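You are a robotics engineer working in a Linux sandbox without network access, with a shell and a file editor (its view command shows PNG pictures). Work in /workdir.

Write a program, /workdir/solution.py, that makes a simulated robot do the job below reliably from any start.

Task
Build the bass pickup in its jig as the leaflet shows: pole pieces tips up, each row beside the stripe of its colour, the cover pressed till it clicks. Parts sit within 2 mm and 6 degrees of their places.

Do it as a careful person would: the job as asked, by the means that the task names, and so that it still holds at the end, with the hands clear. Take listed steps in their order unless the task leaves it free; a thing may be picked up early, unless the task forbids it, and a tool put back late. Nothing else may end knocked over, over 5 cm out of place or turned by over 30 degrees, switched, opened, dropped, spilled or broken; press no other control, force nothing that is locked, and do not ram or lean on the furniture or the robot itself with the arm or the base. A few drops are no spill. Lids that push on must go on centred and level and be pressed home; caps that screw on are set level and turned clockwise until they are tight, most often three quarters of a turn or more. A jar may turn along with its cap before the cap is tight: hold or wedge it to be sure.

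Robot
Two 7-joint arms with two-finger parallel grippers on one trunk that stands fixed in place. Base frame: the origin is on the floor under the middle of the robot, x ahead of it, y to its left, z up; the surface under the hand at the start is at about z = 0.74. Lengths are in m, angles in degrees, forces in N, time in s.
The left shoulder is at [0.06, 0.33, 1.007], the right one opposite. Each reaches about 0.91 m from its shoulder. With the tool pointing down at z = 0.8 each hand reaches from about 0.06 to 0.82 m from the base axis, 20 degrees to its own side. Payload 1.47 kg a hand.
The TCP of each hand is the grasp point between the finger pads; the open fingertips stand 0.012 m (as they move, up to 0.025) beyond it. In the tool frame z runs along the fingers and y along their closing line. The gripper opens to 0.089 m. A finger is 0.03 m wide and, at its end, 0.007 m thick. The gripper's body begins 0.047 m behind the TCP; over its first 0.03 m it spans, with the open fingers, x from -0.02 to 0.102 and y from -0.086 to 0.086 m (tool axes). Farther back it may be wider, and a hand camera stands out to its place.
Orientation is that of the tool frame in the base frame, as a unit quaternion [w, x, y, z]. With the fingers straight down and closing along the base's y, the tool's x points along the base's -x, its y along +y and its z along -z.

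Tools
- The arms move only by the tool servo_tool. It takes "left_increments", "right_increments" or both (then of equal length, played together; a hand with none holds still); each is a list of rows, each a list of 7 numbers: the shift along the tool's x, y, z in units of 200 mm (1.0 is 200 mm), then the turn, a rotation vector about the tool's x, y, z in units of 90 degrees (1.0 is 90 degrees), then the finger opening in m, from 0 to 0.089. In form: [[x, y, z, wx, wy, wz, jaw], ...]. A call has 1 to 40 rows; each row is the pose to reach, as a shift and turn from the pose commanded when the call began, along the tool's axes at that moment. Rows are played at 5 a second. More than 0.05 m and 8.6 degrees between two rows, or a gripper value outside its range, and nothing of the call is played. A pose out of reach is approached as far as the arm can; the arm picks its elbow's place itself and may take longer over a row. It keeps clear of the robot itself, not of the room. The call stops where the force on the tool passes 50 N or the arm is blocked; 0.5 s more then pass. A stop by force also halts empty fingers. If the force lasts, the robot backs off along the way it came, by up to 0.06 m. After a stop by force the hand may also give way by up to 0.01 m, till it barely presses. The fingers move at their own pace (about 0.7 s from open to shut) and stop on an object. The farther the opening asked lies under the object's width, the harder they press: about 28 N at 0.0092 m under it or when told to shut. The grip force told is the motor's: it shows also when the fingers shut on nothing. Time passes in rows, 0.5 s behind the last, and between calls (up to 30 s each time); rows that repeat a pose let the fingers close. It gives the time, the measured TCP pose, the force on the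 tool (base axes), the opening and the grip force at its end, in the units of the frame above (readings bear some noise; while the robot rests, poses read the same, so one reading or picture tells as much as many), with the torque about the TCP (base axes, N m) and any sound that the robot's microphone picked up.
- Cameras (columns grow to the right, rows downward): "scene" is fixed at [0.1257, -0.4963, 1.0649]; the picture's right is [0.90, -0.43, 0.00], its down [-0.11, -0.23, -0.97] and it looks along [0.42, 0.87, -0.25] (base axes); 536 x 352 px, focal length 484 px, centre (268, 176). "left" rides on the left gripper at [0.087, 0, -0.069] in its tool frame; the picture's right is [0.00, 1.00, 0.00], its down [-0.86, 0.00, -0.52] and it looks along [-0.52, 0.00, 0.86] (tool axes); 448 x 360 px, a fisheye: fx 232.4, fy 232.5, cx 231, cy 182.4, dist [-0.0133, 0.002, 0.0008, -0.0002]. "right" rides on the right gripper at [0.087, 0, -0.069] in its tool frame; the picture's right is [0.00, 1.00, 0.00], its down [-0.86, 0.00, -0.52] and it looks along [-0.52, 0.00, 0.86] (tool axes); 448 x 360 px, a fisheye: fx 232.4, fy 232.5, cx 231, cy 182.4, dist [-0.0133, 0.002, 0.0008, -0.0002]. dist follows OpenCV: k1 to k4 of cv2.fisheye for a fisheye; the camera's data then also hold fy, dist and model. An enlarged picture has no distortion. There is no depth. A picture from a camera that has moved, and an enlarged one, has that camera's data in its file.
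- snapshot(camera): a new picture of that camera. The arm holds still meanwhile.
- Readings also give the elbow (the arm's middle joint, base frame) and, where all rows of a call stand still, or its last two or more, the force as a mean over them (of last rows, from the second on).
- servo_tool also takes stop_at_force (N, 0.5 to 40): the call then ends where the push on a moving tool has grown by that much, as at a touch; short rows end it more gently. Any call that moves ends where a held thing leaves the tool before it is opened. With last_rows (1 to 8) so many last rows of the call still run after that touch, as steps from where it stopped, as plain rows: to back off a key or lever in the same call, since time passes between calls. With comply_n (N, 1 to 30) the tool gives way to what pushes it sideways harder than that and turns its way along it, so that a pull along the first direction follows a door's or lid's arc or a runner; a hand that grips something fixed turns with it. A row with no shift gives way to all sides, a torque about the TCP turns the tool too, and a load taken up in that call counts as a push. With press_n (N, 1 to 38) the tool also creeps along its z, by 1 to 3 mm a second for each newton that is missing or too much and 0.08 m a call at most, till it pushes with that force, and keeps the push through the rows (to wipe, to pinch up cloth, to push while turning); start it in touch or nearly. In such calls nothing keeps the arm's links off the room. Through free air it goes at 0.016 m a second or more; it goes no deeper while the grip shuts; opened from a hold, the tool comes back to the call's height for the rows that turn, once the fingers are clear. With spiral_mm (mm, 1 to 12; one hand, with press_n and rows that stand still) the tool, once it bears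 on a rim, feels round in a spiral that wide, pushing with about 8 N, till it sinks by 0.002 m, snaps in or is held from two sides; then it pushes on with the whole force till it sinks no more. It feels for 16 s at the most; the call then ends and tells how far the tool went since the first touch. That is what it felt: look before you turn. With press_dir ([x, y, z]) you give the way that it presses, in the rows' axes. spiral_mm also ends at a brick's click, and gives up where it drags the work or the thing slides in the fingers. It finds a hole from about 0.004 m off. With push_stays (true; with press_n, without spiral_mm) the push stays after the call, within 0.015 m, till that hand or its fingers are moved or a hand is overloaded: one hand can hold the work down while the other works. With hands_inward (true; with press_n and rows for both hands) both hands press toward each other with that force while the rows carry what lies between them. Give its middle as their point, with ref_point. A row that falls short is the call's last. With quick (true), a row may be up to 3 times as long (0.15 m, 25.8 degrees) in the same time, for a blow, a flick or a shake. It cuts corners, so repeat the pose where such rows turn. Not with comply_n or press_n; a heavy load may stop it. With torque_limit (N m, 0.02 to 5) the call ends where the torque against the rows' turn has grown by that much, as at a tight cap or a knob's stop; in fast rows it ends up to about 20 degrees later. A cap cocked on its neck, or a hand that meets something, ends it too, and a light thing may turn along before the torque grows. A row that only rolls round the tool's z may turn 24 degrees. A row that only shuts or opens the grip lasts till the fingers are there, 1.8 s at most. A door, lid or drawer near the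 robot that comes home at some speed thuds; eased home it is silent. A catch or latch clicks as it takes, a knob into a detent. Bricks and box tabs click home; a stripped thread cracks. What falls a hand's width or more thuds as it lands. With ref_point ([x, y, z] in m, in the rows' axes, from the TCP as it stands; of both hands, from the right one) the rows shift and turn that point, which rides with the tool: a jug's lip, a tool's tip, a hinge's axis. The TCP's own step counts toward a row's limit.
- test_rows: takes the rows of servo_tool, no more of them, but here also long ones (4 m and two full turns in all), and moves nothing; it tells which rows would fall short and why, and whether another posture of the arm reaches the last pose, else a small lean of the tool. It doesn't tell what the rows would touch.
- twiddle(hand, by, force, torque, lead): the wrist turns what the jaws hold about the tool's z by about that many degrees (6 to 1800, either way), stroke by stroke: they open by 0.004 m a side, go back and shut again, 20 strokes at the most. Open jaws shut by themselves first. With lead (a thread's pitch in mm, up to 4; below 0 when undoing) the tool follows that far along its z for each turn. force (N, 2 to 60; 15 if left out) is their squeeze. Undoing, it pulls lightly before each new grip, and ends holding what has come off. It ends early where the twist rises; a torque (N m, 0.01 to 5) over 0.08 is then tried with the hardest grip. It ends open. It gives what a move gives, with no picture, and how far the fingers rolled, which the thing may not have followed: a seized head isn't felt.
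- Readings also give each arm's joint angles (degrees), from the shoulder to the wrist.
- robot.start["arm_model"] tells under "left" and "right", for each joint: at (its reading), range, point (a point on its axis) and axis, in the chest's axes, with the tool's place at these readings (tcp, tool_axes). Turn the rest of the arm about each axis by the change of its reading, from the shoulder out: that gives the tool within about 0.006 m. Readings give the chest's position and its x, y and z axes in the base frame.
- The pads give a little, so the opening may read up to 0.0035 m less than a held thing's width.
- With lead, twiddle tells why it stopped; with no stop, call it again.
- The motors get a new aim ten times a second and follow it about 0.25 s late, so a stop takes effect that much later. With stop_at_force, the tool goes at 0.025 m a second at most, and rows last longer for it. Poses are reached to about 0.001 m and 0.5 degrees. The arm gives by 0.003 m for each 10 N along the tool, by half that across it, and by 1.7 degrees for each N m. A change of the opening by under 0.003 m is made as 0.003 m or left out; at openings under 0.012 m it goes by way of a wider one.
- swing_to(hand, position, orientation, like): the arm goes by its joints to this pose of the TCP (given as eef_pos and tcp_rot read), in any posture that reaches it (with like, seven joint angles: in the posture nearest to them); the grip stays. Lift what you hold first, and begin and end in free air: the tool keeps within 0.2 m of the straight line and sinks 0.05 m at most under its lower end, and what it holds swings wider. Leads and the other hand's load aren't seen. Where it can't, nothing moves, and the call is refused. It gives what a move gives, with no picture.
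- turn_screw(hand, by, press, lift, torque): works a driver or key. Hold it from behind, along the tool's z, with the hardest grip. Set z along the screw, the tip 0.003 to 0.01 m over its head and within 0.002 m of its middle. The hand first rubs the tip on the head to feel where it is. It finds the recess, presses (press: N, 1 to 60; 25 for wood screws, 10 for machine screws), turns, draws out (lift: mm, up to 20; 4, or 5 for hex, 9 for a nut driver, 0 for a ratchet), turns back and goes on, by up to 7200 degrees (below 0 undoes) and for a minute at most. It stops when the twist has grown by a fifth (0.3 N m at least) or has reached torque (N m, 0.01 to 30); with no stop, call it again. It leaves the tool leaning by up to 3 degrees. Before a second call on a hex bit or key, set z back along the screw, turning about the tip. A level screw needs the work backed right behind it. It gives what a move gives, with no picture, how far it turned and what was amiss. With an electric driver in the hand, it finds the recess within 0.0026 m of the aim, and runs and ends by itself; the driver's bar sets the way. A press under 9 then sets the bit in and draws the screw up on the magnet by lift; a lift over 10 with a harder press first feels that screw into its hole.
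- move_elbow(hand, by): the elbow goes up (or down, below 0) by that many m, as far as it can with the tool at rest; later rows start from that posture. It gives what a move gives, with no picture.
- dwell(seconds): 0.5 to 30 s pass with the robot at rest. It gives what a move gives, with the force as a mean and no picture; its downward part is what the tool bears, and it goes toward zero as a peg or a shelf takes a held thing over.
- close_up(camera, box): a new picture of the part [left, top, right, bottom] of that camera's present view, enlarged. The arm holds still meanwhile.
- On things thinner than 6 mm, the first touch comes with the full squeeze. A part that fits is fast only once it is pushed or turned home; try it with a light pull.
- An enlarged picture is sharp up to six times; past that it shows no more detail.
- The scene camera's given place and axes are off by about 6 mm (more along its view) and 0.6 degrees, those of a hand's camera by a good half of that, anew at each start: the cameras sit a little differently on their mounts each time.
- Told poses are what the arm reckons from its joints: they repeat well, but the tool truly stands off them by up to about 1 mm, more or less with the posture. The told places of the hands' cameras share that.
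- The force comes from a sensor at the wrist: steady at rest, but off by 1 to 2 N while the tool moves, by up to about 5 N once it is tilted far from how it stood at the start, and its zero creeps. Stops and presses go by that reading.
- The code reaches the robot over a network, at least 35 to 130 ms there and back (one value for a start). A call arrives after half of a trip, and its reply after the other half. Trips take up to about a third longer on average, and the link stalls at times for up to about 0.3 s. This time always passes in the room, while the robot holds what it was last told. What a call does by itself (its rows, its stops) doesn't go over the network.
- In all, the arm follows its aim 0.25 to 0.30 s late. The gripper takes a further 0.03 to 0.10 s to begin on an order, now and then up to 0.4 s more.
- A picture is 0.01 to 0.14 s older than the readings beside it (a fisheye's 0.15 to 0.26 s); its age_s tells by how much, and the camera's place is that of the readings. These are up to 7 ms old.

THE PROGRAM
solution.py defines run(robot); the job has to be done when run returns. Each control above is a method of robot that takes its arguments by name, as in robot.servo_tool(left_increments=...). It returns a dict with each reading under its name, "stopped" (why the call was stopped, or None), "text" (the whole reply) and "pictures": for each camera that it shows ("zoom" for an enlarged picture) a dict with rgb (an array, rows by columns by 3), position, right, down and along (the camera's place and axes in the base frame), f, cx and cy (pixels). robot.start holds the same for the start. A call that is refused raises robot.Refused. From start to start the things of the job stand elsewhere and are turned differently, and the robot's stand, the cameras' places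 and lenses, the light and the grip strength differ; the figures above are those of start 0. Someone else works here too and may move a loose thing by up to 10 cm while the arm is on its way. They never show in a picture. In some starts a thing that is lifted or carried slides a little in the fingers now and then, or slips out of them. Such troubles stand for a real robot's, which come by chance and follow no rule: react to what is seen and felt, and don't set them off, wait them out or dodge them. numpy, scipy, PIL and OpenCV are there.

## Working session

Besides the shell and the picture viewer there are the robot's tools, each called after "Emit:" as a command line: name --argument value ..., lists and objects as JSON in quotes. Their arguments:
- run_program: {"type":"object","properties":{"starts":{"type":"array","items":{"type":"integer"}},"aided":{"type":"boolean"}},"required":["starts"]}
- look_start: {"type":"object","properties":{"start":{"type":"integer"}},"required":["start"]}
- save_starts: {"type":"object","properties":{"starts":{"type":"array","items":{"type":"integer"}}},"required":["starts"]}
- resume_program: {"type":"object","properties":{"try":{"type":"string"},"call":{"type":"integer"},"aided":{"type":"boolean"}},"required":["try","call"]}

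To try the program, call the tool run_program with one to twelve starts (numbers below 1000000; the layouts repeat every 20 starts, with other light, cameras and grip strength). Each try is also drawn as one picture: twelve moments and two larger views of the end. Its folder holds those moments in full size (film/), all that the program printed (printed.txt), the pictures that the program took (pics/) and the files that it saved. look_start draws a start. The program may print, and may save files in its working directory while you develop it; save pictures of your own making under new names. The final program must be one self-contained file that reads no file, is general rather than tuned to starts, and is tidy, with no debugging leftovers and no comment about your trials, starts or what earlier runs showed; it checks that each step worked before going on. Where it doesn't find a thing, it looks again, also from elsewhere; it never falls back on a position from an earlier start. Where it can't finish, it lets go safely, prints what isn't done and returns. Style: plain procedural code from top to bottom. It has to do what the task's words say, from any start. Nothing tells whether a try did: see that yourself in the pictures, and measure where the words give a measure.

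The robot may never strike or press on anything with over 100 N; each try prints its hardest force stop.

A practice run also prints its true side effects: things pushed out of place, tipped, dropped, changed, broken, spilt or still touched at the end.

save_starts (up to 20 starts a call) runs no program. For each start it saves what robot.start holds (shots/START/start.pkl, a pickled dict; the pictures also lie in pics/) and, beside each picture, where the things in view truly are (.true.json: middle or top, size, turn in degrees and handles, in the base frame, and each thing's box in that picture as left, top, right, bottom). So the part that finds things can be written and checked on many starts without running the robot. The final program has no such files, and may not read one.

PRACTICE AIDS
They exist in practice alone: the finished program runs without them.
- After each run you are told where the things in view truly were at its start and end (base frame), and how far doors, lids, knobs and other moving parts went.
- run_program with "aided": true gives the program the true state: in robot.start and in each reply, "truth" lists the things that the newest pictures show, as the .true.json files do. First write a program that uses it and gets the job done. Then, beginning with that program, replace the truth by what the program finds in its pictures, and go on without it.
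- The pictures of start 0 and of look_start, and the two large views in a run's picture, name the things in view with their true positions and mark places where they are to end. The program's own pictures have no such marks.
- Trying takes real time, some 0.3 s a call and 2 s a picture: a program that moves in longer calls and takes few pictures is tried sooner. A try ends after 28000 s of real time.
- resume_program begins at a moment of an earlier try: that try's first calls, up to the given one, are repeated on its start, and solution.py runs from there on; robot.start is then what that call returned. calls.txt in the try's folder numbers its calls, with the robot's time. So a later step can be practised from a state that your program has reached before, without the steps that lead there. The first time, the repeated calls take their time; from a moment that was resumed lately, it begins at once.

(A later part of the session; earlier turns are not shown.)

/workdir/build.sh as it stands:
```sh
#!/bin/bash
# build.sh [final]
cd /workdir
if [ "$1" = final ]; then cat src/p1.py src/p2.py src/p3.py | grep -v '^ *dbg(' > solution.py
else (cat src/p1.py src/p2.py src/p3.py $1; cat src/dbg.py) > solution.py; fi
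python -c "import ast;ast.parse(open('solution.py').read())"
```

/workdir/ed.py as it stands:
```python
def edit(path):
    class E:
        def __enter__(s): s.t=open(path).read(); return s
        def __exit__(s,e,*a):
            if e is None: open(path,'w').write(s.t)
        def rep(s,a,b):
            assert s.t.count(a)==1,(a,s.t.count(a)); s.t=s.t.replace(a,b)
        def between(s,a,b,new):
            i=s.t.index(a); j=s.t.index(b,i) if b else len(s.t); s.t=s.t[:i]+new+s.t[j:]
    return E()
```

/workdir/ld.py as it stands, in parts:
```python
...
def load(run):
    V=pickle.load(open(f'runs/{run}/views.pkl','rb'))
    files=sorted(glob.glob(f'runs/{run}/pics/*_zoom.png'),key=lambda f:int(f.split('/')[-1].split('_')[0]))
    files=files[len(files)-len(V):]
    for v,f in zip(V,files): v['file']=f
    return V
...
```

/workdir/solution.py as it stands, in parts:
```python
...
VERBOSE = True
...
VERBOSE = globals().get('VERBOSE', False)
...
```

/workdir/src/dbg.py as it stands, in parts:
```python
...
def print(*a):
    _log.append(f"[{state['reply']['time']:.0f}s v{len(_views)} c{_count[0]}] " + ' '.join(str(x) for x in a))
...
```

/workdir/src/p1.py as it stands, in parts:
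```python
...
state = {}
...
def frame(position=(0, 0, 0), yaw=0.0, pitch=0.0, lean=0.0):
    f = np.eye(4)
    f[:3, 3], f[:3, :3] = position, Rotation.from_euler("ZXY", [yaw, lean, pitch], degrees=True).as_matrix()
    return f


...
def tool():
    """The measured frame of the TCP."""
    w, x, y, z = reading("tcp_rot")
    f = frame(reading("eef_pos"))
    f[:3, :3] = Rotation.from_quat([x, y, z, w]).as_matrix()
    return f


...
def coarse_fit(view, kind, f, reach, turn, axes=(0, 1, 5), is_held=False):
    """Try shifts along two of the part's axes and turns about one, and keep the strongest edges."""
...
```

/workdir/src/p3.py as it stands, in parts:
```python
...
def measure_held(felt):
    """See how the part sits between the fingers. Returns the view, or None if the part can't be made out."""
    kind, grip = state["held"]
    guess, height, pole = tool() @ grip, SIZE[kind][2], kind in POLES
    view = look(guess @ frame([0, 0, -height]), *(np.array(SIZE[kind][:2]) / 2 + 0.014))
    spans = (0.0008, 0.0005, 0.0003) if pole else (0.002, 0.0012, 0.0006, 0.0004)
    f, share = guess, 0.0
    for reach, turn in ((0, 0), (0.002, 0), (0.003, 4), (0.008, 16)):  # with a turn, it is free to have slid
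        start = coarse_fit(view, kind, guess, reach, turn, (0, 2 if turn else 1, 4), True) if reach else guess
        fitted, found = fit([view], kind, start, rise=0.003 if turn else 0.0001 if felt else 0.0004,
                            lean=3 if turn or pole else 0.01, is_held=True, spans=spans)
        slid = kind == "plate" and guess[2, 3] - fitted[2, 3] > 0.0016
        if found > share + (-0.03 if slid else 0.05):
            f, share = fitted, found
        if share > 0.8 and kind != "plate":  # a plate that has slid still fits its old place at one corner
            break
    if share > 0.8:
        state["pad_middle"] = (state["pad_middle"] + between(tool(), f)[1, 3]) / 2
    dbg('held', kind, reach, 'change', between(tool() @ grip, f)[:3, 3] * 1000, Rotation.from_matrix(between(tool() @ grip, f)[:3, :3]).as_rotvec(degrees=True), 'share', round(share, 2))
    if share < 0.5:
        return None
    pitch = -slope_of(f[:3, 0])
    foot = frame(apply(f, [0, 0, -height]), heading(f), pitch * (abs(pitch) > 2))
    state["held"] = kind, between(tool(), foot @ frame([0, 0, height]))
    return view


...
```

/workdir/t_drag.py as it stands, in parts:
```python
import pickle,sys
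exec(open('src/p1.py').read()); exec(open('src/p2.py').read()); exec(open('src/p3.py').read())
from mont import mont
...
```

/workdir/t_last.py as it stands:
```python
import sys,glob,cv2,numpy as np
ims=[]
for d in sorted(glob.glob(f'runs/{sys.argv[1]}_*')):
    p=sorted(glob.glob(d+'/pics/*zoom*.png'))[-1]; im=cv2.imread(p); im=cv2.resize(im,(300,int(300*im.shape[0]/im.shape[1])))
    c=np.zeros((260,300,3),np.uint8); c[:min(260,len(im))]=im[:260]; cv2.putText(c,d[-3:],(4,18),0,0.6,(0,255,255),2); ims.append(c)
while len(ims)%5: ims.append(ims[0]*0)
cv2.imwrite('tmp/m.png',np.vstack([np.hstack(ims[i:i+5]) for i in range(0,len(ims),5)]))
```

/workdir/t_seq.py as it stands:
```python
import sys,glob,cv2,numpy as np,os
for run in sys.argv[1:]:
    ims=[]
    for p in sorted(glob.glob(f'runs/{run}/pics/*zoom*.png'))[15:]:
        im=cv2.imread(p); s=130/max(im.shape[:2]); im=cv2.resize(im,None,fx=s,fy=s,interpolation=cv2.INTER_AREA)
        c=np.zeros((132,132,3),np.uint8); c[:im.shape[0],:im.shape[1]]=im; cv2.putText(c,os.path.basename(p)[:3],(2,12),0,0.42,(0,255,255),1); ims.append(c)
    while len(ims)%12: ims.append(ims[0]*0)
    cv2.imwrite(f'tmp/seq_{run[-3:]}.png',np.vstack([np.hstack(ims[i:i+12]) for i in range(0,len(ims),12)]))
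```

```bash
cd /workdir && python - <<'E'
from ed import edit
with edit('src/p3.py') as e:
    e.rep('''        start = coarse_fit(view, kind, guess, reach, turn, (0, 2 if turn else 1, 4), True) if reach else guess
''','''        start = guess @ frame([0, 0, -reach / 2 * bool(turn)])
        start = coarse_fit(view, kind, start, reach, turn, (0, 2 if turn else 1, 4), True) if reach else start
''')
    e.rep('''        slid = kind == "plate" and guess''','''        found -= 200 * max(abs(between(tool(), fitted)[1, 3] - state["pad_middle"]) - 0.0011, 0)  # it is held centred
        slid = kind == "plate" and guess''')
E
cat > t_rep.py <<'E'
import pickle,numpy as np,sys
for n in sys.argv[1:]:
    R=pickle.load(open(f'tmp/{n}.pkl','rb'))
    for kind in sorted({r[2] for r in R}):
        print(n,kind,[ (round(float(np.median(x)),1),round(float(np.percentile(x,90)),1)) for s in dict.fromkeys(r[3] for r in R) for x in [[r[6] for r in R if r[2]==kind and r[3]==s and r[4]==0]]])
E
export OMP_NUM_THREADS=1 OPENBLAS_NUM_THREADS=1; python t_held.py held_new2 s 042 045 046 048; python t_held.py heldp_new2 p 042; python t_rep.py held_new held_new2 heldp_old heldp_new2
```

```text
1400 42
coil off middle max 1.11 share min 0.84  bad first/second of 48 [(2, 3), (9, 4), (6, 0), (4, 0), (7, 0), (9, 0), (11, 0)]
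cover off middle max 0.34 share min 0.83  bad first/second of 29 [(0, 0), (0, 0), (0, 0), (0, 0), (0, 0), (0, 0), (0, 0)]
plate off middle max 1.04 share min 0.83  bad first/second of 23 [(2, 1), (1, 1), (3, 2), (3, 2), (2, 1), (1, 0), (0, 0)]
644 13
blue off middle max 0.8 share min 0.9  bad first/second of 20 [(0, 0), (20, 20), (5, 5), (12, 12), (3, 3), (18, 18), (4, 4)]
red off middle max 0.59 share min 0.86  bad first/second of 26 [(1, 1), (26, 26), (4, 4), (10, 10), (5, 5), (18, 18), (12, 11)]
held_new coil [(0.3, 0.5), (1.1, 1.5), (0.8, 1.3), (0.7, 1.3), (0.9, 1.4), (1.0, 1.5), (1.0, 1.5)]
held_new cover [(0.1, 0.1), (0.6, 0.7), (0.1, 0.2), (0.1, 0.2), (0.1, 0.2), (0.1, 0.2), (0.1, 0.3)]
held_new plate [(0.1, 0.4), (0.2, 0.9), (0.4, 2.0), (0.4, 2.7), (0.2, 0.7), (0.3, 0.5), (0.3, 0.6)]
held_new2 coil [(0.3, 0.5), (1.1, 1.5), (0.9, 1.4), (0.8, 1.3), (0.9, 1.5), (1.0, 1.5), (1.0, 1.5)]
held_new2 cover [(0.1, 0.1), (0.6, 0.7), (0.1, 0.2), (0.1, 0.2), (0.1, 0.2), (0.1, 0.2), (0.1, 0.3)]
held_new2 plate [(0.1, 0.4), (0.2, 0.9), (0.2, 1.4), (0.3, 1.4), (0.2, 0.7), (0.3, 0.5), (0.3, 0.7)]
heldp_old blue [(0.0, 0.0), (1.5, 1.6), (0.7, 1.8), (2.2, 4.4), (0.4, 0.6), (0.8, 1.9), (0.4, 7.0)]
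heldp_old red [(0.0, 0.1), (1.6, 1.8), (0.3, 0.8), (1.0, 5.6), (0.3, 0.7), (0.7, 0.9), (0.5, 1.0)]
heldp_new2 blue [(0.0, 0.0), (1.5, 1.6), (0.4, 1.1), (0.7, 1.3), (0.3, 0.9), (0.8, 1.8), (0.3, 7.0)]
heldp_new2 red [(0.0, 0.1), (1.6, 1.8), (0.3, 0.6), (0.4, 0.8), (0.3, 1.0), (0.7, 0.9), (0.5, 0.9)]
```

```bash
cd /workdir && cat > src/t12.py <<'E'
_put_in, _slid = put_in, set()
def put_in(kind, seat):
    n = len(state['built'])
    if n not in _slid:
        _slid.add(n)
        rng = np.random.default_rng([n, int(state['jig'][0, 3] * 1e6)])
        d = [rng.uniform(-0.001, 0.001), 0, -rng.uniform(0.0015, 0.0045)]
        state['held'] = kind, frame(d) @ state['held'][1]
        print('DROP (belief shifted)', kind, np.round(d, 4))
    return _put_in(kind, seat)
E
./build.sh src/t12.py
```

```text
(no output)
```

Emit:
run_program --starts '[112,113,119,208]' --aided true

```text
start 112: the program ran to its end; ended at 493 s after 422 calls; force stops 0; side effects: none; picture: runs/049_start112/film.png
truly, at the start (base frame, m): brass base plate middle [0.552, 0.346, 0.757], turned -60.0 degrees; pickup coil middle [0.351, 0.459, 0.747], turned -26.0 degrees; pickup coil middle [0.301, 0.259, 0.747], turned -32.0 degrees; red-tipped pole piece middle [0.289, 0.081, 0.754], turned -77.0 degrees; blue-tipped pole piece middle [0.354, 0.154, 0.749], turned -117.0 degrees; blue-tipped pole piece middle [0.302, 0.023, 0.754], turned -77.0 degrees; red-tipped pole piece middle [0.47, 0.071, 0.749], turned -97.0 degrees; blue-tipped pole piece middle [0.513, 0.169, 0.749], turned 83.0 degrees; red-tipped pole piece middle [0.462, 0.037, 0.749], turned -45.0 degrees; blue-tipped pole piece middle [0.444, -0.003, 0.749], turned 30.0 degrees; eight-hole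 pickup cover middle [0.551, 0.02, 0.748], turned 68.0 degrees; magnet block middle [0.316, 0.041, 0.745], turned -77.0 degrees; white power plug middle [0.427, -0.136, 0.745], turned 90.0 degrees; white power lead middle [0.316, -0.16, 0.742]; white power plug middle [0.427, -0.184, 0.745], turned 90.0 degrees; yellow patch plug middle [0.417, -0.246, 0.747], turned 90.0 degrees
truly, at the end (base frame, m): brass base plate middle [0.429, 0.22, 0.765], turned -90.0 degrees; pickup coil middle [0.417, 0.22, 0.77], turned -90.0 degrees; pickup coil middle [0.44, 0.22, 0.77], turned -89.0 degrees; red-tipped pole piece middle [0.417, 0.192, 0.772], turned -49.0 degrees; blue-tipped pole piece middle [0.441, 0.192, 0.772], turned -124.0 degrees; blue-tipped pole piece middle [0.44, 0.23, 0.772], turned -33.0 degrees; red-tipped pole piece middle [0.417, 0.211, 0.772], turned -79.0 degrees; blue-tipped pole piece middle [0.44, 0.211, 0.772], turned 101.0 degrees; red-tipped pole piece middle [0.417, 0.23, 0.772], turned -123.0 degrees; red-tipped pole piece middle [0.416, 0.249, 0.772], turned -9.0 degrees; blue-tipped pole piece middle [0.44, 0.249, 0.772], turned 56.0 degrees; eight-hole pickup cover middle [0.429, 0.22, 0.771], turned 90.0 degrees; small cork block middle [0.553, 0.346, 0.746], turned -60.0 degrees; white power plug middle [0.427, -0.355, 0.745], turned 90.0 degrees; yellow patch plug middle [0.417, -0.294, 0.747], turned 90.0 degrees; yellow patch lead middle [0.306, -0.27, 0.743]

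start 113: the program ran to its end; ended at 449 s after 404 calls; force stops 0; side effects: none; picture: runs/049_start113/film.png
truly, at the start (base frame, m): brass base plate middle [0.606, 0.335, 0.757], turned -116.0 degrees; pickup coil middle [0.417, 0.395, 0.747], turned 84.0 degrees; pickup coil middle [0.511, 0.332, 0.747], turned -91.0 degrees; red-tipped pole piece middle [0.345, 0.098, 0.749], turned -102.0 degrees; blue-tipped pole piece middle [0.384, 0.029, 0.749], turned 100.0 degrees; blue-tipped pole piece middle [0.43, -0.015, 0.754], turned -90.0 degrees; red-tipped pole piece middle [0.52, -0.022, 0.749], turned -173.0 degrees; blue-tipped pole piece middle [0.344, 0.13, 0.749], turned -4.0 degrees; red-tipped pole piece middle [0.377, 0.097, 0.749], turned 37.0 degrees; red-tipped pole piece middle [0.382, -0.032, 0.749], turned 69.0 degrees; blue-tipped pole piece middle [0.517, -0.065, 0.749], turned 25.0 degrees; eight-hole pickup cover middle [0.608, 0.007, 0.748], turned -66.0 degrees; magnet block middle [0.448, 0.0, 0.745], turned -90.0 degrees; white power lead middle [0.416, -0.21, 0.742]; white power plug middle [0.527, -0.186, 0.745], turned 90.0 degrees; white power plug middle [0.527, -0.234, 0.745], turned 90.0 degrees
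truly, at the end (base frame, m): brass base plate middle [0.529, 0.17, 0.765], turned -90.0 degrees; pickup coil middle [0.54, 0.17, 0.77], turned 90.0 degrees; pickup coil middle [0.517, 0.171, 0.77], turned -90.0 degrees; red-tipped pole piece middle [0.517, 0.142, 0.772], turned -78.0 degrees; blue-tipped pole piece middle [0.541, 0.18, 0.772], turned 124.0 degrees; blue-tipped pole piece middle [0.54, 0.161, 0.772], turned -56.0 degrees; red-tipped pole piece middle [0.517, 0.199, 0.772], turned -147.0 degrees; blue-tipped pole piece middle [0.541, 0.141, 0.772], turned 31.0 degrees; red-tipped pole piece middle [0.517, 0.161, 0.772], turned 113.0 degrees; red-tipped pole piece middle [0.517, 0.18, 0.772], turned 116.0 degrees; blue-tipped pole piece middle [0.541, 0.199, 0.772], turned 57.0 degrees; eight-hole pickup cover middle [0.529, 0.17, 0.771], turned -90.0 degrees; small cork block middle [0.606, 0.334, 0.746], turned -116.0 degrees; yellow patch lead middle [0.406, -0.32, 0.743]; yellow patch plug middle [0.517, -0.344, 0.747], turned 90.0 degrees; yellow patch plug middle [0.517, -0.296, 0.747], turned 90.0 degrees

start 119: the program ran to its end; ended at 526 s after 431 calls; force stops 0; side effects: none; picture: runs/049_start119/film.png
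truly, at the start (base frame, m): brass base plate middle [0.482, 0.336, 0.757], turned -105.0 degrees; pickup coil middle [0.551, 0.221, 0.747], turned 108.0 degrees; pickup coil middle [0.374, 0.4, 0.747], turned 75.0 degrees; red-tipped pole piece middle [0.348, 0.181, 0.749], turned -99.0 degrees; blue-tipped pole piece middle [0.447, 0.013, 0.749], turned -98.0 degrees; blue-tipped pole piece middle [0.515, -0.02, 0.749], turned -174.0 degrees; red-tipped pole piece middle [0.476, -0.084, 0.749], turned -112.0 degrees; blue-tipped pole piece middle [0.313, 0.168, 0.749], turned -14.0 degrees; red-tipped pole piece middle [0.285, 0.107, 0.749], turned 86.0 degrees; red-tipped pole piece middle [0.493, 0.074, 0.749], turned 116.0 degrees; blue-tipped pole piece middle [0.339, 0.092, 0.749], turned -176.0 degrees; eight-hole pickup cover middle [0.549, 0.099, 0.748], turned -95.0 degrees; small cork block middle [0.482, 0.336, 0.746], turned -105.0 degrees; magnet block middle [0.348, 0.0, 0.745], turned -90.0 degrees; white power plug middle [0.427, -0.186, 0.745], turned 90.0 degrees; white power plug middle [0.427, -0.234, 0.745], turned 90.0 degrees
truly, at the end (base frame, m): brass base plate middle [0.428, 0.17, 0.765], turned -90.0 degrees; pickup coil middle [0.44, 0.17, 0.77], turned 91.0 degrees; pickup coil middle [0.416, 0.17, 0.77], turned 90.0 degrees; red-tipped pole piece middle [0.416, 0.199, 0.772], turned -78.0 degrees; blue-tipped pole piece middle [0.44, 0.18, 0.772], turned -68.0 degrees; blue-tipped pole piece middle [0.44, 0.161, 0.772], turned -145.0 degrees; red-tipped pole piece middle [0.417, 0.16, 0.772], turned -114.0 degrees; blue-tipped pole piece middle [0.44, 0.141, 0.772], turned 12.0 degrees; red-tipped pole piece middle [0.417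, 0.179, 0.772], turned 122.0 degrees; red-tipped pole piece middle [0.416, 0.142, 0.772], turned 169.0 degrees; blue-tipped pole piece middle [0.44, 0.199, 0.772], turned -147.0 degrees; eight-hole pickup cover middle [0.428, 0.17, 0.771], turned -90.0 degrees; small cork block middle [0.482, 0.336, 0.746], turned -105.0 degrees; yellow patch plug middle [0.417, -0.344, 0.747], turned 90.0 degrees; yellow patch plug middle [0.417, -0.296, 0.747], turned 90.0 degrees; yellow patch lead middle [0.307, -0.32, 0.743]

start 208: the program ran to its end; ended at 511 s after 429 calls; force stops 0; side effects: none; picture: runs/049_start208/film.png
truly, at the start (base frame, m): brass base plate middle [0.605, 0.388, 0.757], turned -99.0 degrees; pickup coil middle [0.526, 0.382, 0.747], turned -89.0 degrees; pickup coil middle [0.444, 0.231, 0.747], turned 129.0 degrees; red-tipped pole piece middle [0.406, 0.111, 0.754], turned -81.0 degrees; blue-tipped pole piece middle [0.411, 0.081, 0.754], turned -81.0 degrees; blue-tipped pole piece middle [0.54, 0.034, 0.749], turned -7.0 degrees; red-tipped pole piece middle [0.475, -0.089, 0.749], turned -85.0 degrees; red-tipped pole piece middle [0.562, 0.007, 0.749], turned 140.0 degrees; red-tipped pole piece middle [0.61, -0.048, 0.749], turned 174.0 degrees; blue-tipped pole piece middle [0.559, -0.026, 0.749], turned 71.0 degrees; eight-hole pickup cover middle [0.664, -0.006, 0.748], turned 79.0 degrees; magnet block middle [0.431, 0.069, 0.745], turned -81.0 degrees; white power lead middle [0.466, -0.21, 0.742]; white power plug middle [0.577, -0.186, 0.745], turned 90.0 degrees; white power plug middle [0.577, -0.234, 0.745], turned 90.0 degrees; yellow patch plug middle [0.567, -0.296, 0.747], turned 90.0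 degrees
truly, at the end (base frame, m): brass base plate middle [0.579, 0.17, 0.765], turned -90.0 degrees; pickup coil middle [0.567, 0.17, 0.77], turned -90.0 degrees; pickup coil middle [0.59, 0.17, 0.77], turned 90.0 degrees; red-tipped pole piece middle [0.568, 0.179, 0.772], turned -56.0 degrees; blue-tipped pole piece middle [0.59, 0.16, 0.772], turned -56.0 degrees; blue-tipped pole piece middle [0.591, 0.141, 0.772], turned 11.0 degrees; red-tipped pole piece middle [0.567, 0.198, 0.772], turned -56.0 degrees; blue-tipped pole piece middle [0.59, 0.179, 0.772], turned -79.0 degrees; red-tipped pole piece middle [0.568, 0.16, 0.772], turned 153.0 degrees; red-tipped pole piece middle [0.567, 0.141, 0.772], turned -110.0 degrees; blue-tipped pole piece middle [0.591, 0.198, 0.772], turned 101.0 degrees; eight-hole pickup cover middle [0.579, 0.17, 0.771], turned 90.0 degrees; magnet block middle [0.431, 0.069, 0.745], turned -81.0 degrees; small cork block middle [0.605, 0.388, 0.746], turned -99.0 degrees; yellow patch lead middle [0.457, -0.32, 0.743]; white power lead middle [0.466, -0.21, 0.742]
```

```bash
cd /workdir && for s in 112 113 119 208; do echo "$s: $(grep ' down ' runs/049_start$s/log.txt | awk '{printf "%s%s(%s) ", substr($5,1,2),$6,$10}')"; grep -E 'set aside|hunt fit|LOST|cover felt' runs/049_start$s/log.txt | cut -c1-120; done
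```

```text
112: pl0(0.77) co0(0.2) co0(3.34) re0(14.21) re1(14.5) re2(15.1) re3(3.21) re0(14.83) re1(4.3) re0(16.95) re1(5.11) re0(17.24) re1(17.13) re2(14.98) re3(5.41) bl0(3.14) bl0(3.11) bl0(13.34) bl1(15.7) bl2(14.6) bl3(3.4) bl0(15.53) bl1(4.28) co0(2.88) 
[489s v74 c418] cover felt 0.9
113: pl0(1.23) co0(-0.39) co0(5.78) re0(16.56) re1(4.0) re0(15.96) re1(4.38) re0(17.92) re1(17.62) re2(15.59) re3(4.31) re0(5.4) bl0(5.13) bl0(18.12) bl1(4.85) bl0(3.53) bl0(16.99) bl1(3.31) co0(1.91) 
[444s v69 c400] cover felt 0.5
119: pl0(1.75) pl1(1.77) pl2(-0.12) co0(-0.13) co0(3.88) re0(16.06) re1(4.48) re0(13.58) re1(13.6) re2(14.2) re3(4.3) re0(4.13) re0(15.85) re1(4.21) bl0(3.98) bl0(4.85) bl0(3.7) bl0(2.32) co0(2.08) 
[286s v51 c235] hunt fit [ 546.4 -124.   749.8] tilt 0 yaw -0 TRUE err [ 0.4 -0.   0.8] tilt 0 yaw -113.0
[522s v77 c427] cover felt 0.6
208: pl0(0.7) co0(-0.41) co0(3.23) re0(13.33) re1(14.1) re2(4.7) re0(13.72) re1(3.8) re0(3.49) re0(5.0) bl0(15.15) bl1(16.3) bl2(3.32) bl0(3.98) bl0(3.7) bl0(3.71) co0(14.28) co1(2.32) 
[199s v37 c159] hunt fit [ 562.7 -117.3  750.3] tilt 0 yaw 0 TRUE err [0.7 0.7 1.3] tilt 0 yaw -88.0
[506s v76 c425] cover felt 0.7
```

```bash
cd /workdir && cp -r src src_bak9 && ./build.sh final && cp solution.py final_v2.py && awk 'length>120{print "long: "FNR}' solution.py; grep -c "dbg\|VERBOSE\|open(" solution.py; diff final_v1.py solution.py
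```

```text
0
1430,1437c1430,1439
<     for reach, turn in ((0, 0), (0.002, 0), (0.003, 4), (0.008, 16)):
<         start = coarse_fit(view, kind, guess, reach, turn, (0, 2 if turn else 1, 4), True) if reach else guess
<         result = fit([view], kind, start, rise=0.003 if turn else 0.0001 if felt else 0.0004,
<                      lean=3 if turn or pole else 0.01, is_held=True, spans=spans)
<         if result[1] > share + 0.05:
<             f, share = result
<         if share > 0.8:
<             state["pad_middle"] = (state["pad_middle"] + between(tool(), f)[1, 3]) / 2
---
>     for reach, turn in ((0, 0), (0.002, 0), (0.003, 4), (0.008, 16)):  # with a turn, it is free to have slid
>         start = guess @ frame([0, 0, -reach / 2 * bool(turn)])
>         start = coarse_fit(view, kind, start, reach, turn, (0, 2 if turn else 1, 4), True) if reach else start
>         fitted, found = fit([view], kind, start, rise=0.003 if turn else 0.0001 if felt else 0.0004,
>                             lean=3 if turn or pole else 0.01, is_held=True, spans=spans)
>         found -= 200 * max(abs(between(tool(), fitted)[1, 3] - state["pad_middle"]) - 0.0011, 0)  # it is held centred
>         slid = kind == "plate" and guess[2, 3] - fitted[2, 3] > 0.0016
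>         if found > share + (-0.03 if slid else 0.05):
>             f, share = fitted, found
>         if share > 0.8 and kind != "plate":  # a plate that has slid still fits its old place at one corner
1438a1441,1442
>     if share > 0.8:
>         state["pad_middle"] = (state["pad_middle"] + between(tool(), f)[1, 3]) / 2
```

Emit:
run_program --starts '[310,311,312,313,314,315,316,317,318,319]'

```text
start 310: the program ran to its end; ended at 472 s after 382 calls; force stops 0; side effects: none; picture: runs/050_start310/film.png
truly, at the start (base frame, m): brass base plate middle [0.617, 0.336, 0.757], turned -108.0 degrees; pickup coil middle [0.482, 0.391, 0.747], turned -137.0 degrees; pickup coil middle [0.37, 0.41, 0.747], turned 39.0 degrees; red-tipped pole piece middle [0.448, 0.129, 0.749], turned -29.0 degrees; blue-tipped pole piece middle [0.43, 0.015, 0.754], turned -90.0 degrees; blue-tipped pole piece middle [0.366, 0.099, 0.749], turned 73.0 degrees; red-tipped pole piece middle [0.561, 0.034, 0.749], turned -166.0 degrees; blue-tipped pole piece middle [0.43, 0.045, 0.754], turned -125.0 degrees; red-tipped pole piece middle [0.426, 0.198, 0.749], turned 113.0 degrees; red-tipped pole piece middle [0.533, -0.041, 0.749], turned -95.0 degrees; blue-tipped pole piece middle [0.504, -0.065, 0.749], turned 85.0 degrees; eight-hole pickup cover middle [0.608, -0.05, 0.748], turned 9.0 degrees; magnet block middle [0.448, 0.0, 0.745], turned -90.0 degrees; white power plug middle [0.527, -0.186, 0.745], turned 90.0 degrees; white power lead middle [0.416, -0.21, 0.742]; white power plug middle [0.527, -0.234, 0.745], turned 90.0 degrees
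truly, at the end (base frame, m): brass base plate middle [0.528, 0.17, 0.765], turned -90.0 degrees; pickup coil middle [0.517, 0.17, 0.77], turned -90.0 degrees; pickup coil middle [0.54, 0.169, 0.77], turned -90.0 degrees; red-tipped pole piece middle [0.517, 0.198, 0.772], turned -12.0 degrees; blue-tipped pole piece middle [0.54, 0.141, 0.772], turned -58.0 degrees; blue-tipped pole piece middle [0.54, 0.179, 0.772], turned 101.0 degrees; red-tipped pole piece middle [0.517, 0.16, 0.772], turned -147.0 degrees; blue-tipped pole piece middle [0.54, 0.16, 0.772], turned -108.0 degrees; red-tipped pole piece middle [0.518, 0.179, 0.772], turned 124.0 degrees; red-tipped pole piece middle [0.517, 0.141, 0.772], turned -34.0 degrees; blue-tipped pole piece middle [0.54, 0.198, 0.772], turned 118.0 degrees; eight-hole pickup cover middle [0.528, 0.17, 0.771], turned 90.0 degrees; yellow patch lead middle [0.407, -0.32, 0.743]; yellow patch plug middle [0.517, -0.344, 0.747], turned 90.0 degrees; yellow patch plug middle [0.517, -0.296, 0.747], turned 90.0 degrees; magnet block middle [0.448, 0.0, 0.745], turned -90.0 degrees

start 311: the program ran to its end; ended at 504 s after 425 calls; force stops 0; side effects: none; picture: runs/050_start311/film.png
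truly, at the start (base frame, m): brass base plate middle [0.626, 0.339, 0.757], turned -52.0 degrees; pickup coil middle [0.484, 0.326, 0.747], turned -98.0 degrees; pickup coil middle [0.373, 0.366, 0.747], turned -48.0 degrees; red-tipped pole piece middle [0.327, 0.147, 0.749], turned 21.0 degrees; blue-tipped pole piece middle [0.454, 0.14, 0.749], turned 99.0 degrees; blue-tipped pole piece middle [0.326, 0.028, 0.749], turned -9.0 degrees; red-tipped pole piece middle [0.36, -0.09, 0.749], turned 52.0 degrees; blue-tipped pole piece middle [0.604, 0.107, 0.749], turned 136.0 degrees; red-tipped pole piece middle [0.375, 0.047, 0.749], turned -7.0 degrees; red-tipped pole piece middle [0.481, -0.043, 0.754], turned -70.0 degrees; blue-tipped pole piece middle [0.326, -0.044, 0.749], turned 161.0 degrees; eight-hole pickup cover middle [0.602, 0.011, 0.748], turned -68.0 degrees; magnet block middle [0.459, -0.035, 0.745], turned -70.0 degrees; white power plug middle [0.527, -0.186, 0.745], turned 90.0 degrees; white power lead middle [0.416, -0.21, 0.742]; white power plug middle [0.527, -0.234, 0.745], turned 90.0 degrees
truly, at the end (base frame, m): brass base plate middle [0.528, 0.17, 0.765], turned -90.0 degrees; pickup coil middle [0.517, 0.17, 0.77], turned -90.0 degrees; pickup coil middle [0.54, 0.17, 0.77], turned -89.0 degrees; red-tipped pole piece middle [0.517, 0.142, 0.772], turned 56.0 degrees; blue-tipped pole piece middle [0.541, 0.142, 0.772], turned 102.0 degrees; blue-tipped pole piece middle [0.54, 0.161, 0.772], turned 35.0 degrees; red-tipped pole piece middle [0.517, 0.199, 0.772], turned 101.0 degrees; blue-tipped pole piece middle [0.54, 0.18, 0.772], turned 149.0 degrees; red-tipped pole piece middle [0.517, 0.161, 0.772], turned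 27.0 degrees; red-tipped pole piece middle [0.517, 0.18, 0.772], turned -34.0 degrees; blue-tipped pole piece middle [0.54, 0.199, 0.772], turned -149.0 degrees; eight-hole pickup cover middle [0.528, 0.17, 0.771], turned -89.0 degrees; small cork block middle [0.626, 0.339, 0.746], turned -52.0 degrees; yellow patch lead middle [0.407, -0.32, 0.743]; yellow patch plug middle [0.517, -0.344, 0.747], turned 90.0 degrees; yellow patch plug middle [0.517, -0.296, 0.747], turned 90.0 degrees

start 312: the program ran to its end; ended at 432 s after 378 calls; force stops 0; side effects: none; picture: runs/050_start312/film.png
truly, at the start (base frame, m): brass base plate middle [0.552, 0.346, 0.757], turned -60.0 degrees; pickup coil middle [0.351, 0.459, 0.747], turned -26.0 degrees; pickup coil middle [0.301, 0.259, 0.747], turned -32.0 degrees; red-tipped pole piece middle [0.289, 0.081, 0.754], turned -77.0 degrees; blue-tipped pole piece middle [0.354, 0.154, 0.749], turned -117.0 degrees; blue-tipped pole piece middle [0.302, 0.023, 0.754], turned -77.0 degrees; red-tipped pole piece middle [0.47, 0.071, 0.749], turned -97.0 degrees; blue-tipped pole piece middle [0.513, 0.169, 0.749], turned 83.0 degrees; red-tipped pole piece middle [0.534, 0.205, 0.749], turned -126.0 degrees; red-tipped pole piece middle [0.462, 0.037, 0.749], turned -45.0 degrees; blue-tipped pole piece middle [0.444, -0.003, 0.749], turned 30.0 degrees; eight-hole pickup cover middle [0.551, 0.02, 0.748], turned 68.0 degrees; white power plug middle [0.427, -0.136, 0.745], turned 90.0 degrees; white power plug middle [0.427, -0.184, 0.745], turned 90.0 degrees; pickup leaflet middle [0.73, 0.212, 0.873], turned -86.0 degrees; magnet block middle [0.316, 0.041, 0.745], turned -77.0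 degrees
truly, at the end (base frame, m): brass base plate middle [0.429, 0.22, 0.765], turned -90.0 degrees; pickup coil middle [0.417, 0.22, 0.77], turned -90.0 degrees; pickup coil middle [0.44, 0.22, 0.77], turned -89.0 degrees; red-tipped pole piece middle [0.417, 0.191, 0.772], turned -49.0 degrees; blue-tipped pole piece middle [0.441, 0.191, 0.772], turned -122.0 degrees; blue-tipped pole piece middle [0.44, 0.229, 0.772], turned -33.0 degrees; red-tipped pole piece middle [0.417, 0.21, 0.772], turned -78.0 degrees; blue-tipped pole piece middle [0.441, 0.21, 0.772], turned 102.0 degrees; red-tipped pole piece middle [0.417, 0.229, 0.772], turned -123.0 degrees; red-tipped pole piece middle [0.416, 0.248, 0.772], turned -9.0 degrees; blue-tipped pole piece middle [0.44, 0.248, 0.772], turned 57.0 degrees; eight-hole pickup cover middle [0.429, 0.22, 0.771], turned 90.0 degrees; small cork block middle [0.553, 0.346, 0.746], turned -60.0 degrees; white power plug middle [0.427, -0.355, 0.745], turned 90.0 degrees; yellow patch plug middle [0.417, -0.294, 0.747], turned 90.0 degrees; yellow patch lead middle [0.306, -0.27, 0.743]

start 313: the program ran to its end; ended at 430 s after 384 calls; force stops 0; side effects: none; picture: runs/050_start313/film.png
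truly, at the start (base frame, m): brass base plate middle [0.606, 0.335, 0.757], turned -116.0 degrees; pickup coil middle [0.417, 0.395, 0.747], turned 84.0 degrees; pickup coil middle [0.511, 0.332, 0.747], turned -91.0 degrees; red-tipped pole piece middle [0.345, 0.098, 0.749], turned -102.0 degrees; blue-tipped pole piece middle [0.384, 0.029, 0.749], turned 100.0 degrees; blue-tipped pole piece middle [0.43, -0.015, 0.754], turned -90.0 degrees; red-tipped pole piece middle [0.52, -0.022, 0.749], turned -173.0 degrees; blue-tipped pole piece middle [0.344, 0.13, 0.749], turned -4.0 degrees; red-tipped pole piece middle [0.377, 0.097, 0.749], turned 37.0 degrees; red-tipped pole piece middle [0.382, -0.032, 0.749], turned 69.0 degrees; blue-tipped pole piece middle [0.517, -0.065, 0.749], turned 25.0 degrees; eight-hole pickup cover middle [0.608, 0.007, 0.748], turned -66.0 degrees; magnet block middle [0.448, 0.0, 0.745], turned -90.0 degrees; white power lead middle [0.416, -0.21, 0.742]; white power plug middle [0.527, -0.186, 0.745], turned 90.0 degrees; white power plug middle [0.527, -0.234, 0.745], turned 90.0 degrees
truly, at the end (base frame, m): brass base plate middle [0.529, 0.17, 0.765], turned -90.0 degrees; pickup coil middle [0.54, 0.17, 0.77], turned 91.0 degrees; pickup coil middle [0.517, 0.17, 0.77], turned -90.0 degrees; red-tipped pole piece middle [0.517, 0.142, 0.772], turned -78.0 degrees; blue-tipped pole piece middle [0.54, 0.18, 0.772], turned 126.0 degrees; blue-tipped pole piece middle [0.54, 0.161, 0.772], turned -57.0 degrees; red-tipped pole piece middle [0.517, 0.199, 0.772], turned -146.0 degrees; blue-tipped pole piece middle [0.541, 0.142, 0.772], turned 28.0 degrees; red-tipped pole piece middle [0.518, 0.16, 0.772], turned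 113.0 degrees; red-tipped pole piece middle [0.518, 0.179, 0.772], turned 118.0 degrees; blue-tipped pole piece middle [0.54, 0.199, 0.772], turned 57.0 degrees; eight-hole pickup cover middle [0.529, 0.17, 0.771], turned -90.0 degrees; yellow patch lead middle [0.406, -0.32, 0.743]; yellow patch plug middle [0.517, -0.344, 0.747], turned 90.0 degrees; yellow patch plug middle [0.517, -0.296, 0.747], turned 90.0 degrees; magnet block middle [0.448, 0.0, 0.745], turned -90.0 degrees

start 314: the program ran to its end; ended at 644 s after 514 calls; force stops 0; side effects: none; picture: runs/050_start314/film.png
truly, at the start (base frame, m): brass base plate middle [0.636, 0.434, 0.757], turned -90.0 degrees; pickup coil middle [0.639, 0.535, 0.747], turned 144.0 degrees; pickup coil middle [0.481, 0.356, 0.747], turned 79.0 degrees; blue-tipped pole piece middle [0.385, 0.275, 0.749], turned 174.0 degrees; eight-hole pickup cover middle [0.621, 0.052, 0.748], turned -84.0 degrees; magnet block middle [0.498, 0.1, 0.745], turned -90.0 degrees; white power lead middle [0.466, -0.11, 0.742]; white power plug middle [0.577, -0.086, 0.745], turned 90.0 degrees; white power plug middle [0.577, -0.134, 0.745], turned 90.0 degrees; yellow patch lead middle [0.456, -0.22, 0.743]; yellow patch plug middle [0.567, -0.196, 0.747], turned 90.0 degrees
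truly, at the end (base frame, m): brass base plate middle [0.578, 0.27, 0.765], turned -90.0 degrees; pickup coil middle [0.59, 0.27, 0.77], turned -90.0 degrees; pickup coil middle [0.567, 0.27, 0.77], turned 90.0 degrees; red-tipped pole piece middle [0.567, 0.242, 0.772], turned -146.0 degrees; blue-tipped pole piece middle [0.59, 0.241, 0.772], turned -58.0 degrees; blue-tipped pole piece middle [0.59, 0.261, 0.772], turned 77.0 degrees; red-tipped pole piece middle [0.567, 0.299, 0.772], turned -12.0 degrees; blue-tipped pole piece middle [0.59, 0.298, 0.772], turned 169.0 degrees; red-tipped pole piece middle [0.567, 0.28, 0.772], turned -11.0 degrees; red-tipped pole piece middle [0.567, 0.261, 0.772], turned -155.0 degrees; blue-tipped pole piece middle [0.59, 0.279, 0.772], turned -18.0 degrees; eight-hole pickup cover middle [0.578, 0.27, 0.771], turned -90.0 degrees; magnet block middle [0.498, 0.1, 0.745], turned -90.0 degrees; small cork block middle [0.636, 0.434, 0.746], turned -90.0 degrees; yellow patch lead middle [0.456, -0.22, 0.743]; white power plug middle [0.577, -0.305, 0.745], turned 90.0 degrees

start 315: the program ran to its end; ended at 433 s after 378 calls; force stops 0; side effects: none; picture: runs/050_start315/film.png
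truly, at the start (base frame, m): brass base plate middle [0.585, 0.376, 0.757], turned -88.0 degrees; pickup coil middle [0.587, 0.251, 0.747], turned -105.0 degrees; pickup coil middle [0.43, 0.365, 0.747], turned -129.0 degrees; red-tipped pole piece middle [0.38, 0.095, 0.754], turned -90.0 degrees; blue-tipped pole piece middle [0.333, 0.138, 0.749], turned 119.0 degrees; blue-tipped pole piece middle [0.527, -0.062, 0.749], turned 48.0 degrees; red-tipped pole piece middle [0.311, 0.029, 0.749], turned 15.0 degrees; blue-tipped pole piece middle [0.359, 0.218, 0.749], turned 144.0 degrees; red-tipped pole piece middle [0.528, 0.106, 0.749], turned 6.0 degrees; red-tipped pole piece middle [0.299, 0.146, 0.749], turned 158.0 degrees; blue-tipped pole piece middle [0.479, 0.036, 0.749], turned 101.0 degrees; eight-hole pickup cover middle [0.551, 0.032, 0.748], turned -122.0 degrees; magnet block middle [0.398, 0.05, 0.745], turned -90.0 degrees; white power plug middle [0.477, -0.136, 0.745], turned 90.0 degrees; white power lead middle [0.366, -0.16, 0.742]; white power plug middle [0.477, -0.184, 0.745], turned 90.0 degrees
truly, at the end (base frame, m): brass base plate middle [0.478, 0.22, 0.765], turned -90.0 degrees; pickup coil middle [0.467, 0.22, 0.77], turned -90.0 degrees; pickup coil middle [0.49, 0.221, 0.77], turned -89.0 degrees; red-tipped pole piece middle [0.467, 0.23, 0.772], turned -56.0 degrees; blue-tipped pole piece middle [0.491, 0.192, 0.772], turned 146.0 degrees; blue-tipped pole piece middle [0.49, 0.249, 0.772], turned 59.0 degrees; red-tipped pole piece middle [0.468, 0.211, 0.772], turned 57.0 degrees; blue-tipped pole piece middle [0.49, 0.23, 0.772], turned 162.0 degrees; red-tipped pole piece middle [0.467, 0.249, 0.772], turned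 22.0 degrees; red-tipped pole piece middle [0.467, 0.192, 0.772], turned -155.0 degrees; blue-tipped pole piece middle [0.491, 0.211, 0.772], turned 126.0 degrees; eight-hole pickup cover middle [0.478, 0.22, 0.771], turned -89.0 degrees; small cork block middle [0.585, 0.376, 0.746], turned -88.0 degrees; magnet block middle [0.398, 0.05, 0.745], turned -90.0 degrees; yellow patch lead middle [0.356, -0.27, 0.743]; yellow patch plug middle [0.467, -0.294, 0.747], turned 90.0 degrees

start 316: the program ran to its end; ended at 598 s after 493 calls; force stops 0; side effects: none; picture: runs/050_start316/film.png
truly, at the start (base frame, m): brass base plate middle [0.462, 0.388, 0.757], turned -107.0 degrees; pickup coil middle [0.251, 0.209, 0.747], turned -91.0 degrees; pickup coil middle [0.276, 0.338, 0.747], turned -3.0 degrees; red-tipped pole piece middle [0.338, 0.127, 0.749], turned 135.0 degrees; blue-tipped pole piece middle [0.526, 0.098, 0.749], turned 42.0 degrees; blue-tipped pole piece middle [0.303, -0.048, 0.749], turned -171.0 degrees; red-tipped pole piece middle [0.412, -0.09, 0.749], turned 163.0 degrees; blue-tipped pole piece middle [0.276, 0.135, 0.749], turned 70.0 degrees; red-tipped pole piece middle [0.366, 0.015, 0.754], turned -90.0 degrees; red-tipped pole piece middle [0.512, 0.129, 0.749], turned -57.0 degrees; blue-tipped pole piece middle [0.442, -0.124, 0.749], turned 13.0 degrees; eight-hole pickup cover middle [0.53, -0.054, 0.748], turned 170.0 degrees; magnet block middle [0.348, 0.0, 0.745], turned -90.0 degrees; pickup leaflet middle [0.723, 0.168, 0.873], turned -94.0 degrees; white power plug middle [0.427, -0.186, 0.745], turned 90.0 degrees; white power plug middle [0.427, -0.234, 0.745], turned 90.0 degrees
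truly, at the end (base frame, m): brass base plate middle [0.429, 0.17, 0.765], turned -90.0 degrees; pickup coil middle [0.417, 0.17, 0.77], turned -90.0 degrees; pickup coil middle [0.44, 0.17, 0.77], turned -90.0 degrees; red-tipped pole piece middle [0.418, 0.18, 0.772], turned 168.0 degrees; blue-tipped pole piece middle [0.441, 0.199, 0.772], turned 56.0 degrees; blue-tipped pole piece middle [0.441, 0.141, 0.772], turned -67.0 degrees; red-tipped pole piece middle [0.417, 0.161, 0.772], turned -148.0 degrees; blue-tipped pole piece middle [0.441, 0.18, 0.772], turned 101.0 degrees; red-tipped pole piece middle [0.417, 0.142, 0.772], turned -59.0 degrees; red-tipped pole piece middle [0.417, 0.199, 0.772], turned -37.0 degrees; blue-tipped pole piece middle [0.44, 0.161, 0.772], turned 77.0 degrees; eight-hole pickup cover middle [0.429, 0.17, 0.771], turned 90.0 degrees; small cork block middle [0.462, 0.388, 0.746], turned -107.0 degrees; yellow patch plug middle [0.417, -0.344, 0.747], turned 90.0 degrees; yellow patch plug middle [0.417, -0.296, 0.747], turned 90.0 degrees; yellow patch lead middle [0.306, -0.32, 0.743]

start 317: the program ran to its end; ended at 474 s after 397 calls; force stops 0; side effects: none; picture: runs/050_start317/film.png
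truly, at the start (base frame, m): brass base plate middle [0.504, 0.459, 0.757], turned -110.0 degrees; pickup coil middle [0.38, 0.353, 0.747], turned -48.0 degrees; pickup coil middle [0.373, 0.517, 0.747], turned -51.0 degrees; red-tipped pole piece middle [0.36, 0.261, 0.749], turned -109.0 degrees; blue-tipped pole piece middle [0.324, 0.218, 0.749], turned -62.0 degrees; blue-tipped pole piece middle [0.281, 0.121, 0.749], turned 31.0 degrees; red-tipped pole piece middle [0.308, 0.051, 0.749], turned 62.0 degrees; blue-tipped pole piece middle [0.374, 0.188, 0.749], turned -60.0 degrees; red-tipped pole piece middle [0.608, 0.131, 0.749], turned 156.0 degrees; red-tipped pole piece middle [0.373, 0.032, 0.749], turned 145.0 degrees; blue-tipped pole piece middle [0.422, -0.031, 0.749], turned -101.0 degrees; eight-hole pickup cover middle [0.525, 0.096, 0.748], turned -88.0 degrees; magnet block middle [0.398, 0.1, 0.745], turned -90.0 degrees; white power plug middle [0.477, -0.086, 0.745], turned 90.0 degrees; white power plug middle [0.477, -0.134, 0.745], turned 90.0 degrees; white power lead middle [0.366, -0.11, 0.742]
truly, at the end (base frame, m): brass base plate middle [0.478, 0.27, 0.765], turned -90.0 degrees; pickup coil middle [0.466, 0.27, 0.77], turned -90.0 degrees; pickup coil middle [0.49, 0.27, 0.77], turned -90.0 degrees; red-tipped pole piece middle [0.466, 0.299, 0.772], turned -104.0 degrees; blue-tipped pole piece middle [0.49, 0.28, 0.772], turned -53.0 degrees; blue-tipped pole piece middle [0.49, 0.261, 0.772], turned 57.0 degrees; red-tipped pole piece middle [0.467, 0.28, 0.772], turned 101.0 degrees; blue-tipped pole piece middle [0.49, 0.299, 0.772], turned -46.0 degrees; red-tipped pole piece middle [0.467, 0.261, 0.772], turned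 -165.0 degrees; red-tipped pole piece middle [0.466, 0.242, 0.772], turned 146.0 degrees; blue-tipped pole piece middle [0.49, 0.242, 0.772], turned -77.0 degrees; eight-hole pickup cover middle [0.478, 0.27, 0.771], turned -90.0 degrees; magnet block middle [0.398, 0.1, 0.745], turned -90.0 degrees; white power plug middle [0.477, -0.305, 0.745], turned 90.0 degrees; yellow patch lead middle [0.356, -0.22, 0.743]; yellow patch plug middle [0.467, -0.244, 0.747], turned 90.0 degrees

start 318: the program ran to its end; ended at 430 s after 374 calls; force stops 0; side effects: none; picture: runs/050_start318/film.png
truly, at the start (base frame, m): brass base plate middle [0.552, 0.32, 0.757], turned -95.0 degrees; pickup coil middle [0.394, 0.117, 0.747], turned 41.0 degrees; pickup coil middle [0.466, 0.319, 0.747], turned -62.0 degrees; red-tipped pole piece middle [0.351, 0.054, 0.749], turned -153.0 degrees; blue-tipped pole piece middle [0.338, 0.018, 0.749], turned -104.0 degrees; blue-tipped pole piece middle [0.418, -0.094, 0.749], turned 66.0 degrees; red-tipped pole piece middle [0.522, -0.064, 0.749], turned -41.0 degrees; blue-tipped pole piece middle [0.466, 0.045, 0.754], turned -90.0 degrees; red-tipped pole piece middle [0.402, 0.002, 0.749], turned 125.0 degrees; red-tipped pole piece middle [0.379, -0.035, 0.749], turned -74.0 degrees; blue-tipped pole piece middle [0.496, -0.019, 0.749], turned 31.0 degrees; eight-hole pickup cover middle [0.608, -0.022, 0.748], turned 25.0 degrees; small cork block middle [0.552, 0.32, 0.746], turned -95.0 degrees; magnet block middle [0.448, 0.0, 0.745], turned -90.0 degrees; white power plug middle [0.527, -0.186, 0.745], turned 90.0 degrees; white power lead middle [0.416, -0.21, 0.742]
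truly, at the end (base frame, m): brass base plate middle [0.529, 0.17, 0.765], turned -90.0 degrees; pickup coil middle [0.541, 0.17, 0.77], turned 90.0 degrees; pickup coil middle [0.517, 0.17, 0.77], turned -90.0 degrees; red-tipped pole piece middle [0.518, 0.179, 0.772], turned -124.0 degrees; blue-tipped pole piece middle [0.541, 0.16, 0.772], turned -56.0 degrees; blue-tipped pole piece middle [0.541, 0.179, 0.772], turned 109.0 degrees; red-tipped pole piece middle [0.517, 0.198, 0.772], turned -11.0 degrees; blue-tipped pole piece middle [0.54, 0.198, 0.772], turned -57.0 degrees; red-tipped pole piece middle [0.518, 0.141, 0.772], turned -146.0 degrees; red-tipped pole piece middle [0.518, 0.16, 0.772], turned -33.0 degrees; blue-tipped pole piece middle [0.541, 0.141, 0.772], turned 125.0 degrees; eight-hole pickup cover middle [0.529, 0.17, 0.771], turned 90.0 degrees; small cork block middle [0.552, 0.32, 0.746], turned -95.0 degrees; yellow patch lead middle [0.406, -0.32, 0.743]; yellow patch plug middle [0.517, -0.344, 0.747], turned 90.0 degrees; yellow patch plug middle [0.517, -0.296, 0.747], turned 90.0 degrees

start 319: the program ran to its end; ended at 488 s after 423 calls; force stops 0; side effects: none; picture: runs/050_start319/film.png
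truly, at the start (base frame, m): brass base plate middle [0.482, 0.336, 0.757], turned -105.0 degrees; pickup coil middle [0.551, 0.221, 0.747], turned 108.0 degrees; pickup coil middle [0.374, 0.4, 0.747], turned 75.0 degrees; red-tipped pole piece middle [0.348, 0.181, 0.749], turned -99.0 degrees; blue-tipped pole piece middle [0.447, 0.013, 0.749], turned -98.0 degrees; blue-tipped pole piece middle [0.515, -0.02, 0.749], turned -174.0 degrees; red-tipped pole piece middle [0.476, -0.084, 0.749], turned -112.0 degrees; blue-tipped pole piece middle [0.313, 0.168, 0.749], turned -14.0 degrees; red-tipped pole piece middle [0.285, 0.107, 0.749], turned 86.0 degrees; red-tipped pole piece middle [0.493, 0.074, 0.749], turned 116.0 degrees; blue-tipped pole piece middle [0.339, 0.092, 0.749], turned -176.0 degrees; eight-hole pickup cover middle [0.549, 0.099, 0.748], turned -95.0 degrees; magnet block middle [0.348, 0.0, 0.745], turned -90.0 degrees; white power plug middle [0.427, -0.186, 0.745], turned 90.0 degrees; white power lead middle [0.316, -0.21, 0.742]; white power plug middle [0.427, -0.234, 0.745], turned 90.0 degrees
truly, at the end (base frame, m): brass base plate middle [0.429, 0.17, 0.765], turned -90.0 degrees; pickup coil middle [0.44, 0.17, 0.77], turned 90.0 degrees; pickup coil middle [0.417, 0.17, 0.77], turned 90.0 degrees; red-tipped pole piece middle [0.418, 0.198, 0.772], turned -78.0 degrees; blue-tipped pole piece middle [0.44, 0.179, 0.772], turned -67.0 degrees; blue-tipped pole piece middle [0.44, 0.161, 0.772], turned -146.0 degrees; red-tipped pole piece middle [0.418, 0.16, 0.772], turned -79.0 degrees; blue-tipped pole piece middle [0.44, 0.141, 0.772], turned 12.0 degrees; red-tipped pole piece middle [0.418, 0.179, 0.772], turned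 119.0 degrees; red-tipped pole piece middle [0.417, 0.141, 0.772], turned 168.0 degrees; blue-tipped pole piece middle [0.44, 0.198, 0.772], turned -125.0 degrees; eight-hole pickup cover middle [0.429, 0.17, 0.771], turned -90.0 degrees; yellow patch plug middle [0.417, -0.344, 0.747], turned 90.0 degrees; yellow patch plug middle [0.417, -0.296, 0.747], turned 90.0 degrees; yellow patch lead middle [0.307, -0.32, 0.743]; white power plug middle [0.427, -0.405, 0.745], turned 90.0 degrees
```

```bash
cd /workdir && cat runs/050_*/printed.txt | wc -c; cmp solution.py runs/050_start310/solution.py && echo same; for d in runs/050_*; do echo -n "${d: -3}:$(ls $d/pics/*zoom*.png | wc -l) "; done; echo; python t_last.py 050; sed -i 's/s=130/s=98/; s/(132,132,3)/(100,100,3)/; s/%12/%16/; s/i+12/i+16/; s/len(ims),12/len(ims),16/; s/0.42/0.35/' t_seq.py; python t_seq.py 050_start{311,314,316,317,319}; python - <<'E'
import cv2,numpy as np
g=lambda ns:np.vstack([np.vstack([cv2.imread(f'tmp/seq_{n}.png'),np.full((6,1600,3),255,np.uint8)]) for n in ns])
cv2.imwrite('tmp/a.png',g([314,316])); cv2.imwrite('tmp/b.png',g([311,317,319]))
E
```

```text
0
same
310:65 311:75 312:64 313:65 314:92 315:64 316:87 317:66 318:63 319:76 
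```

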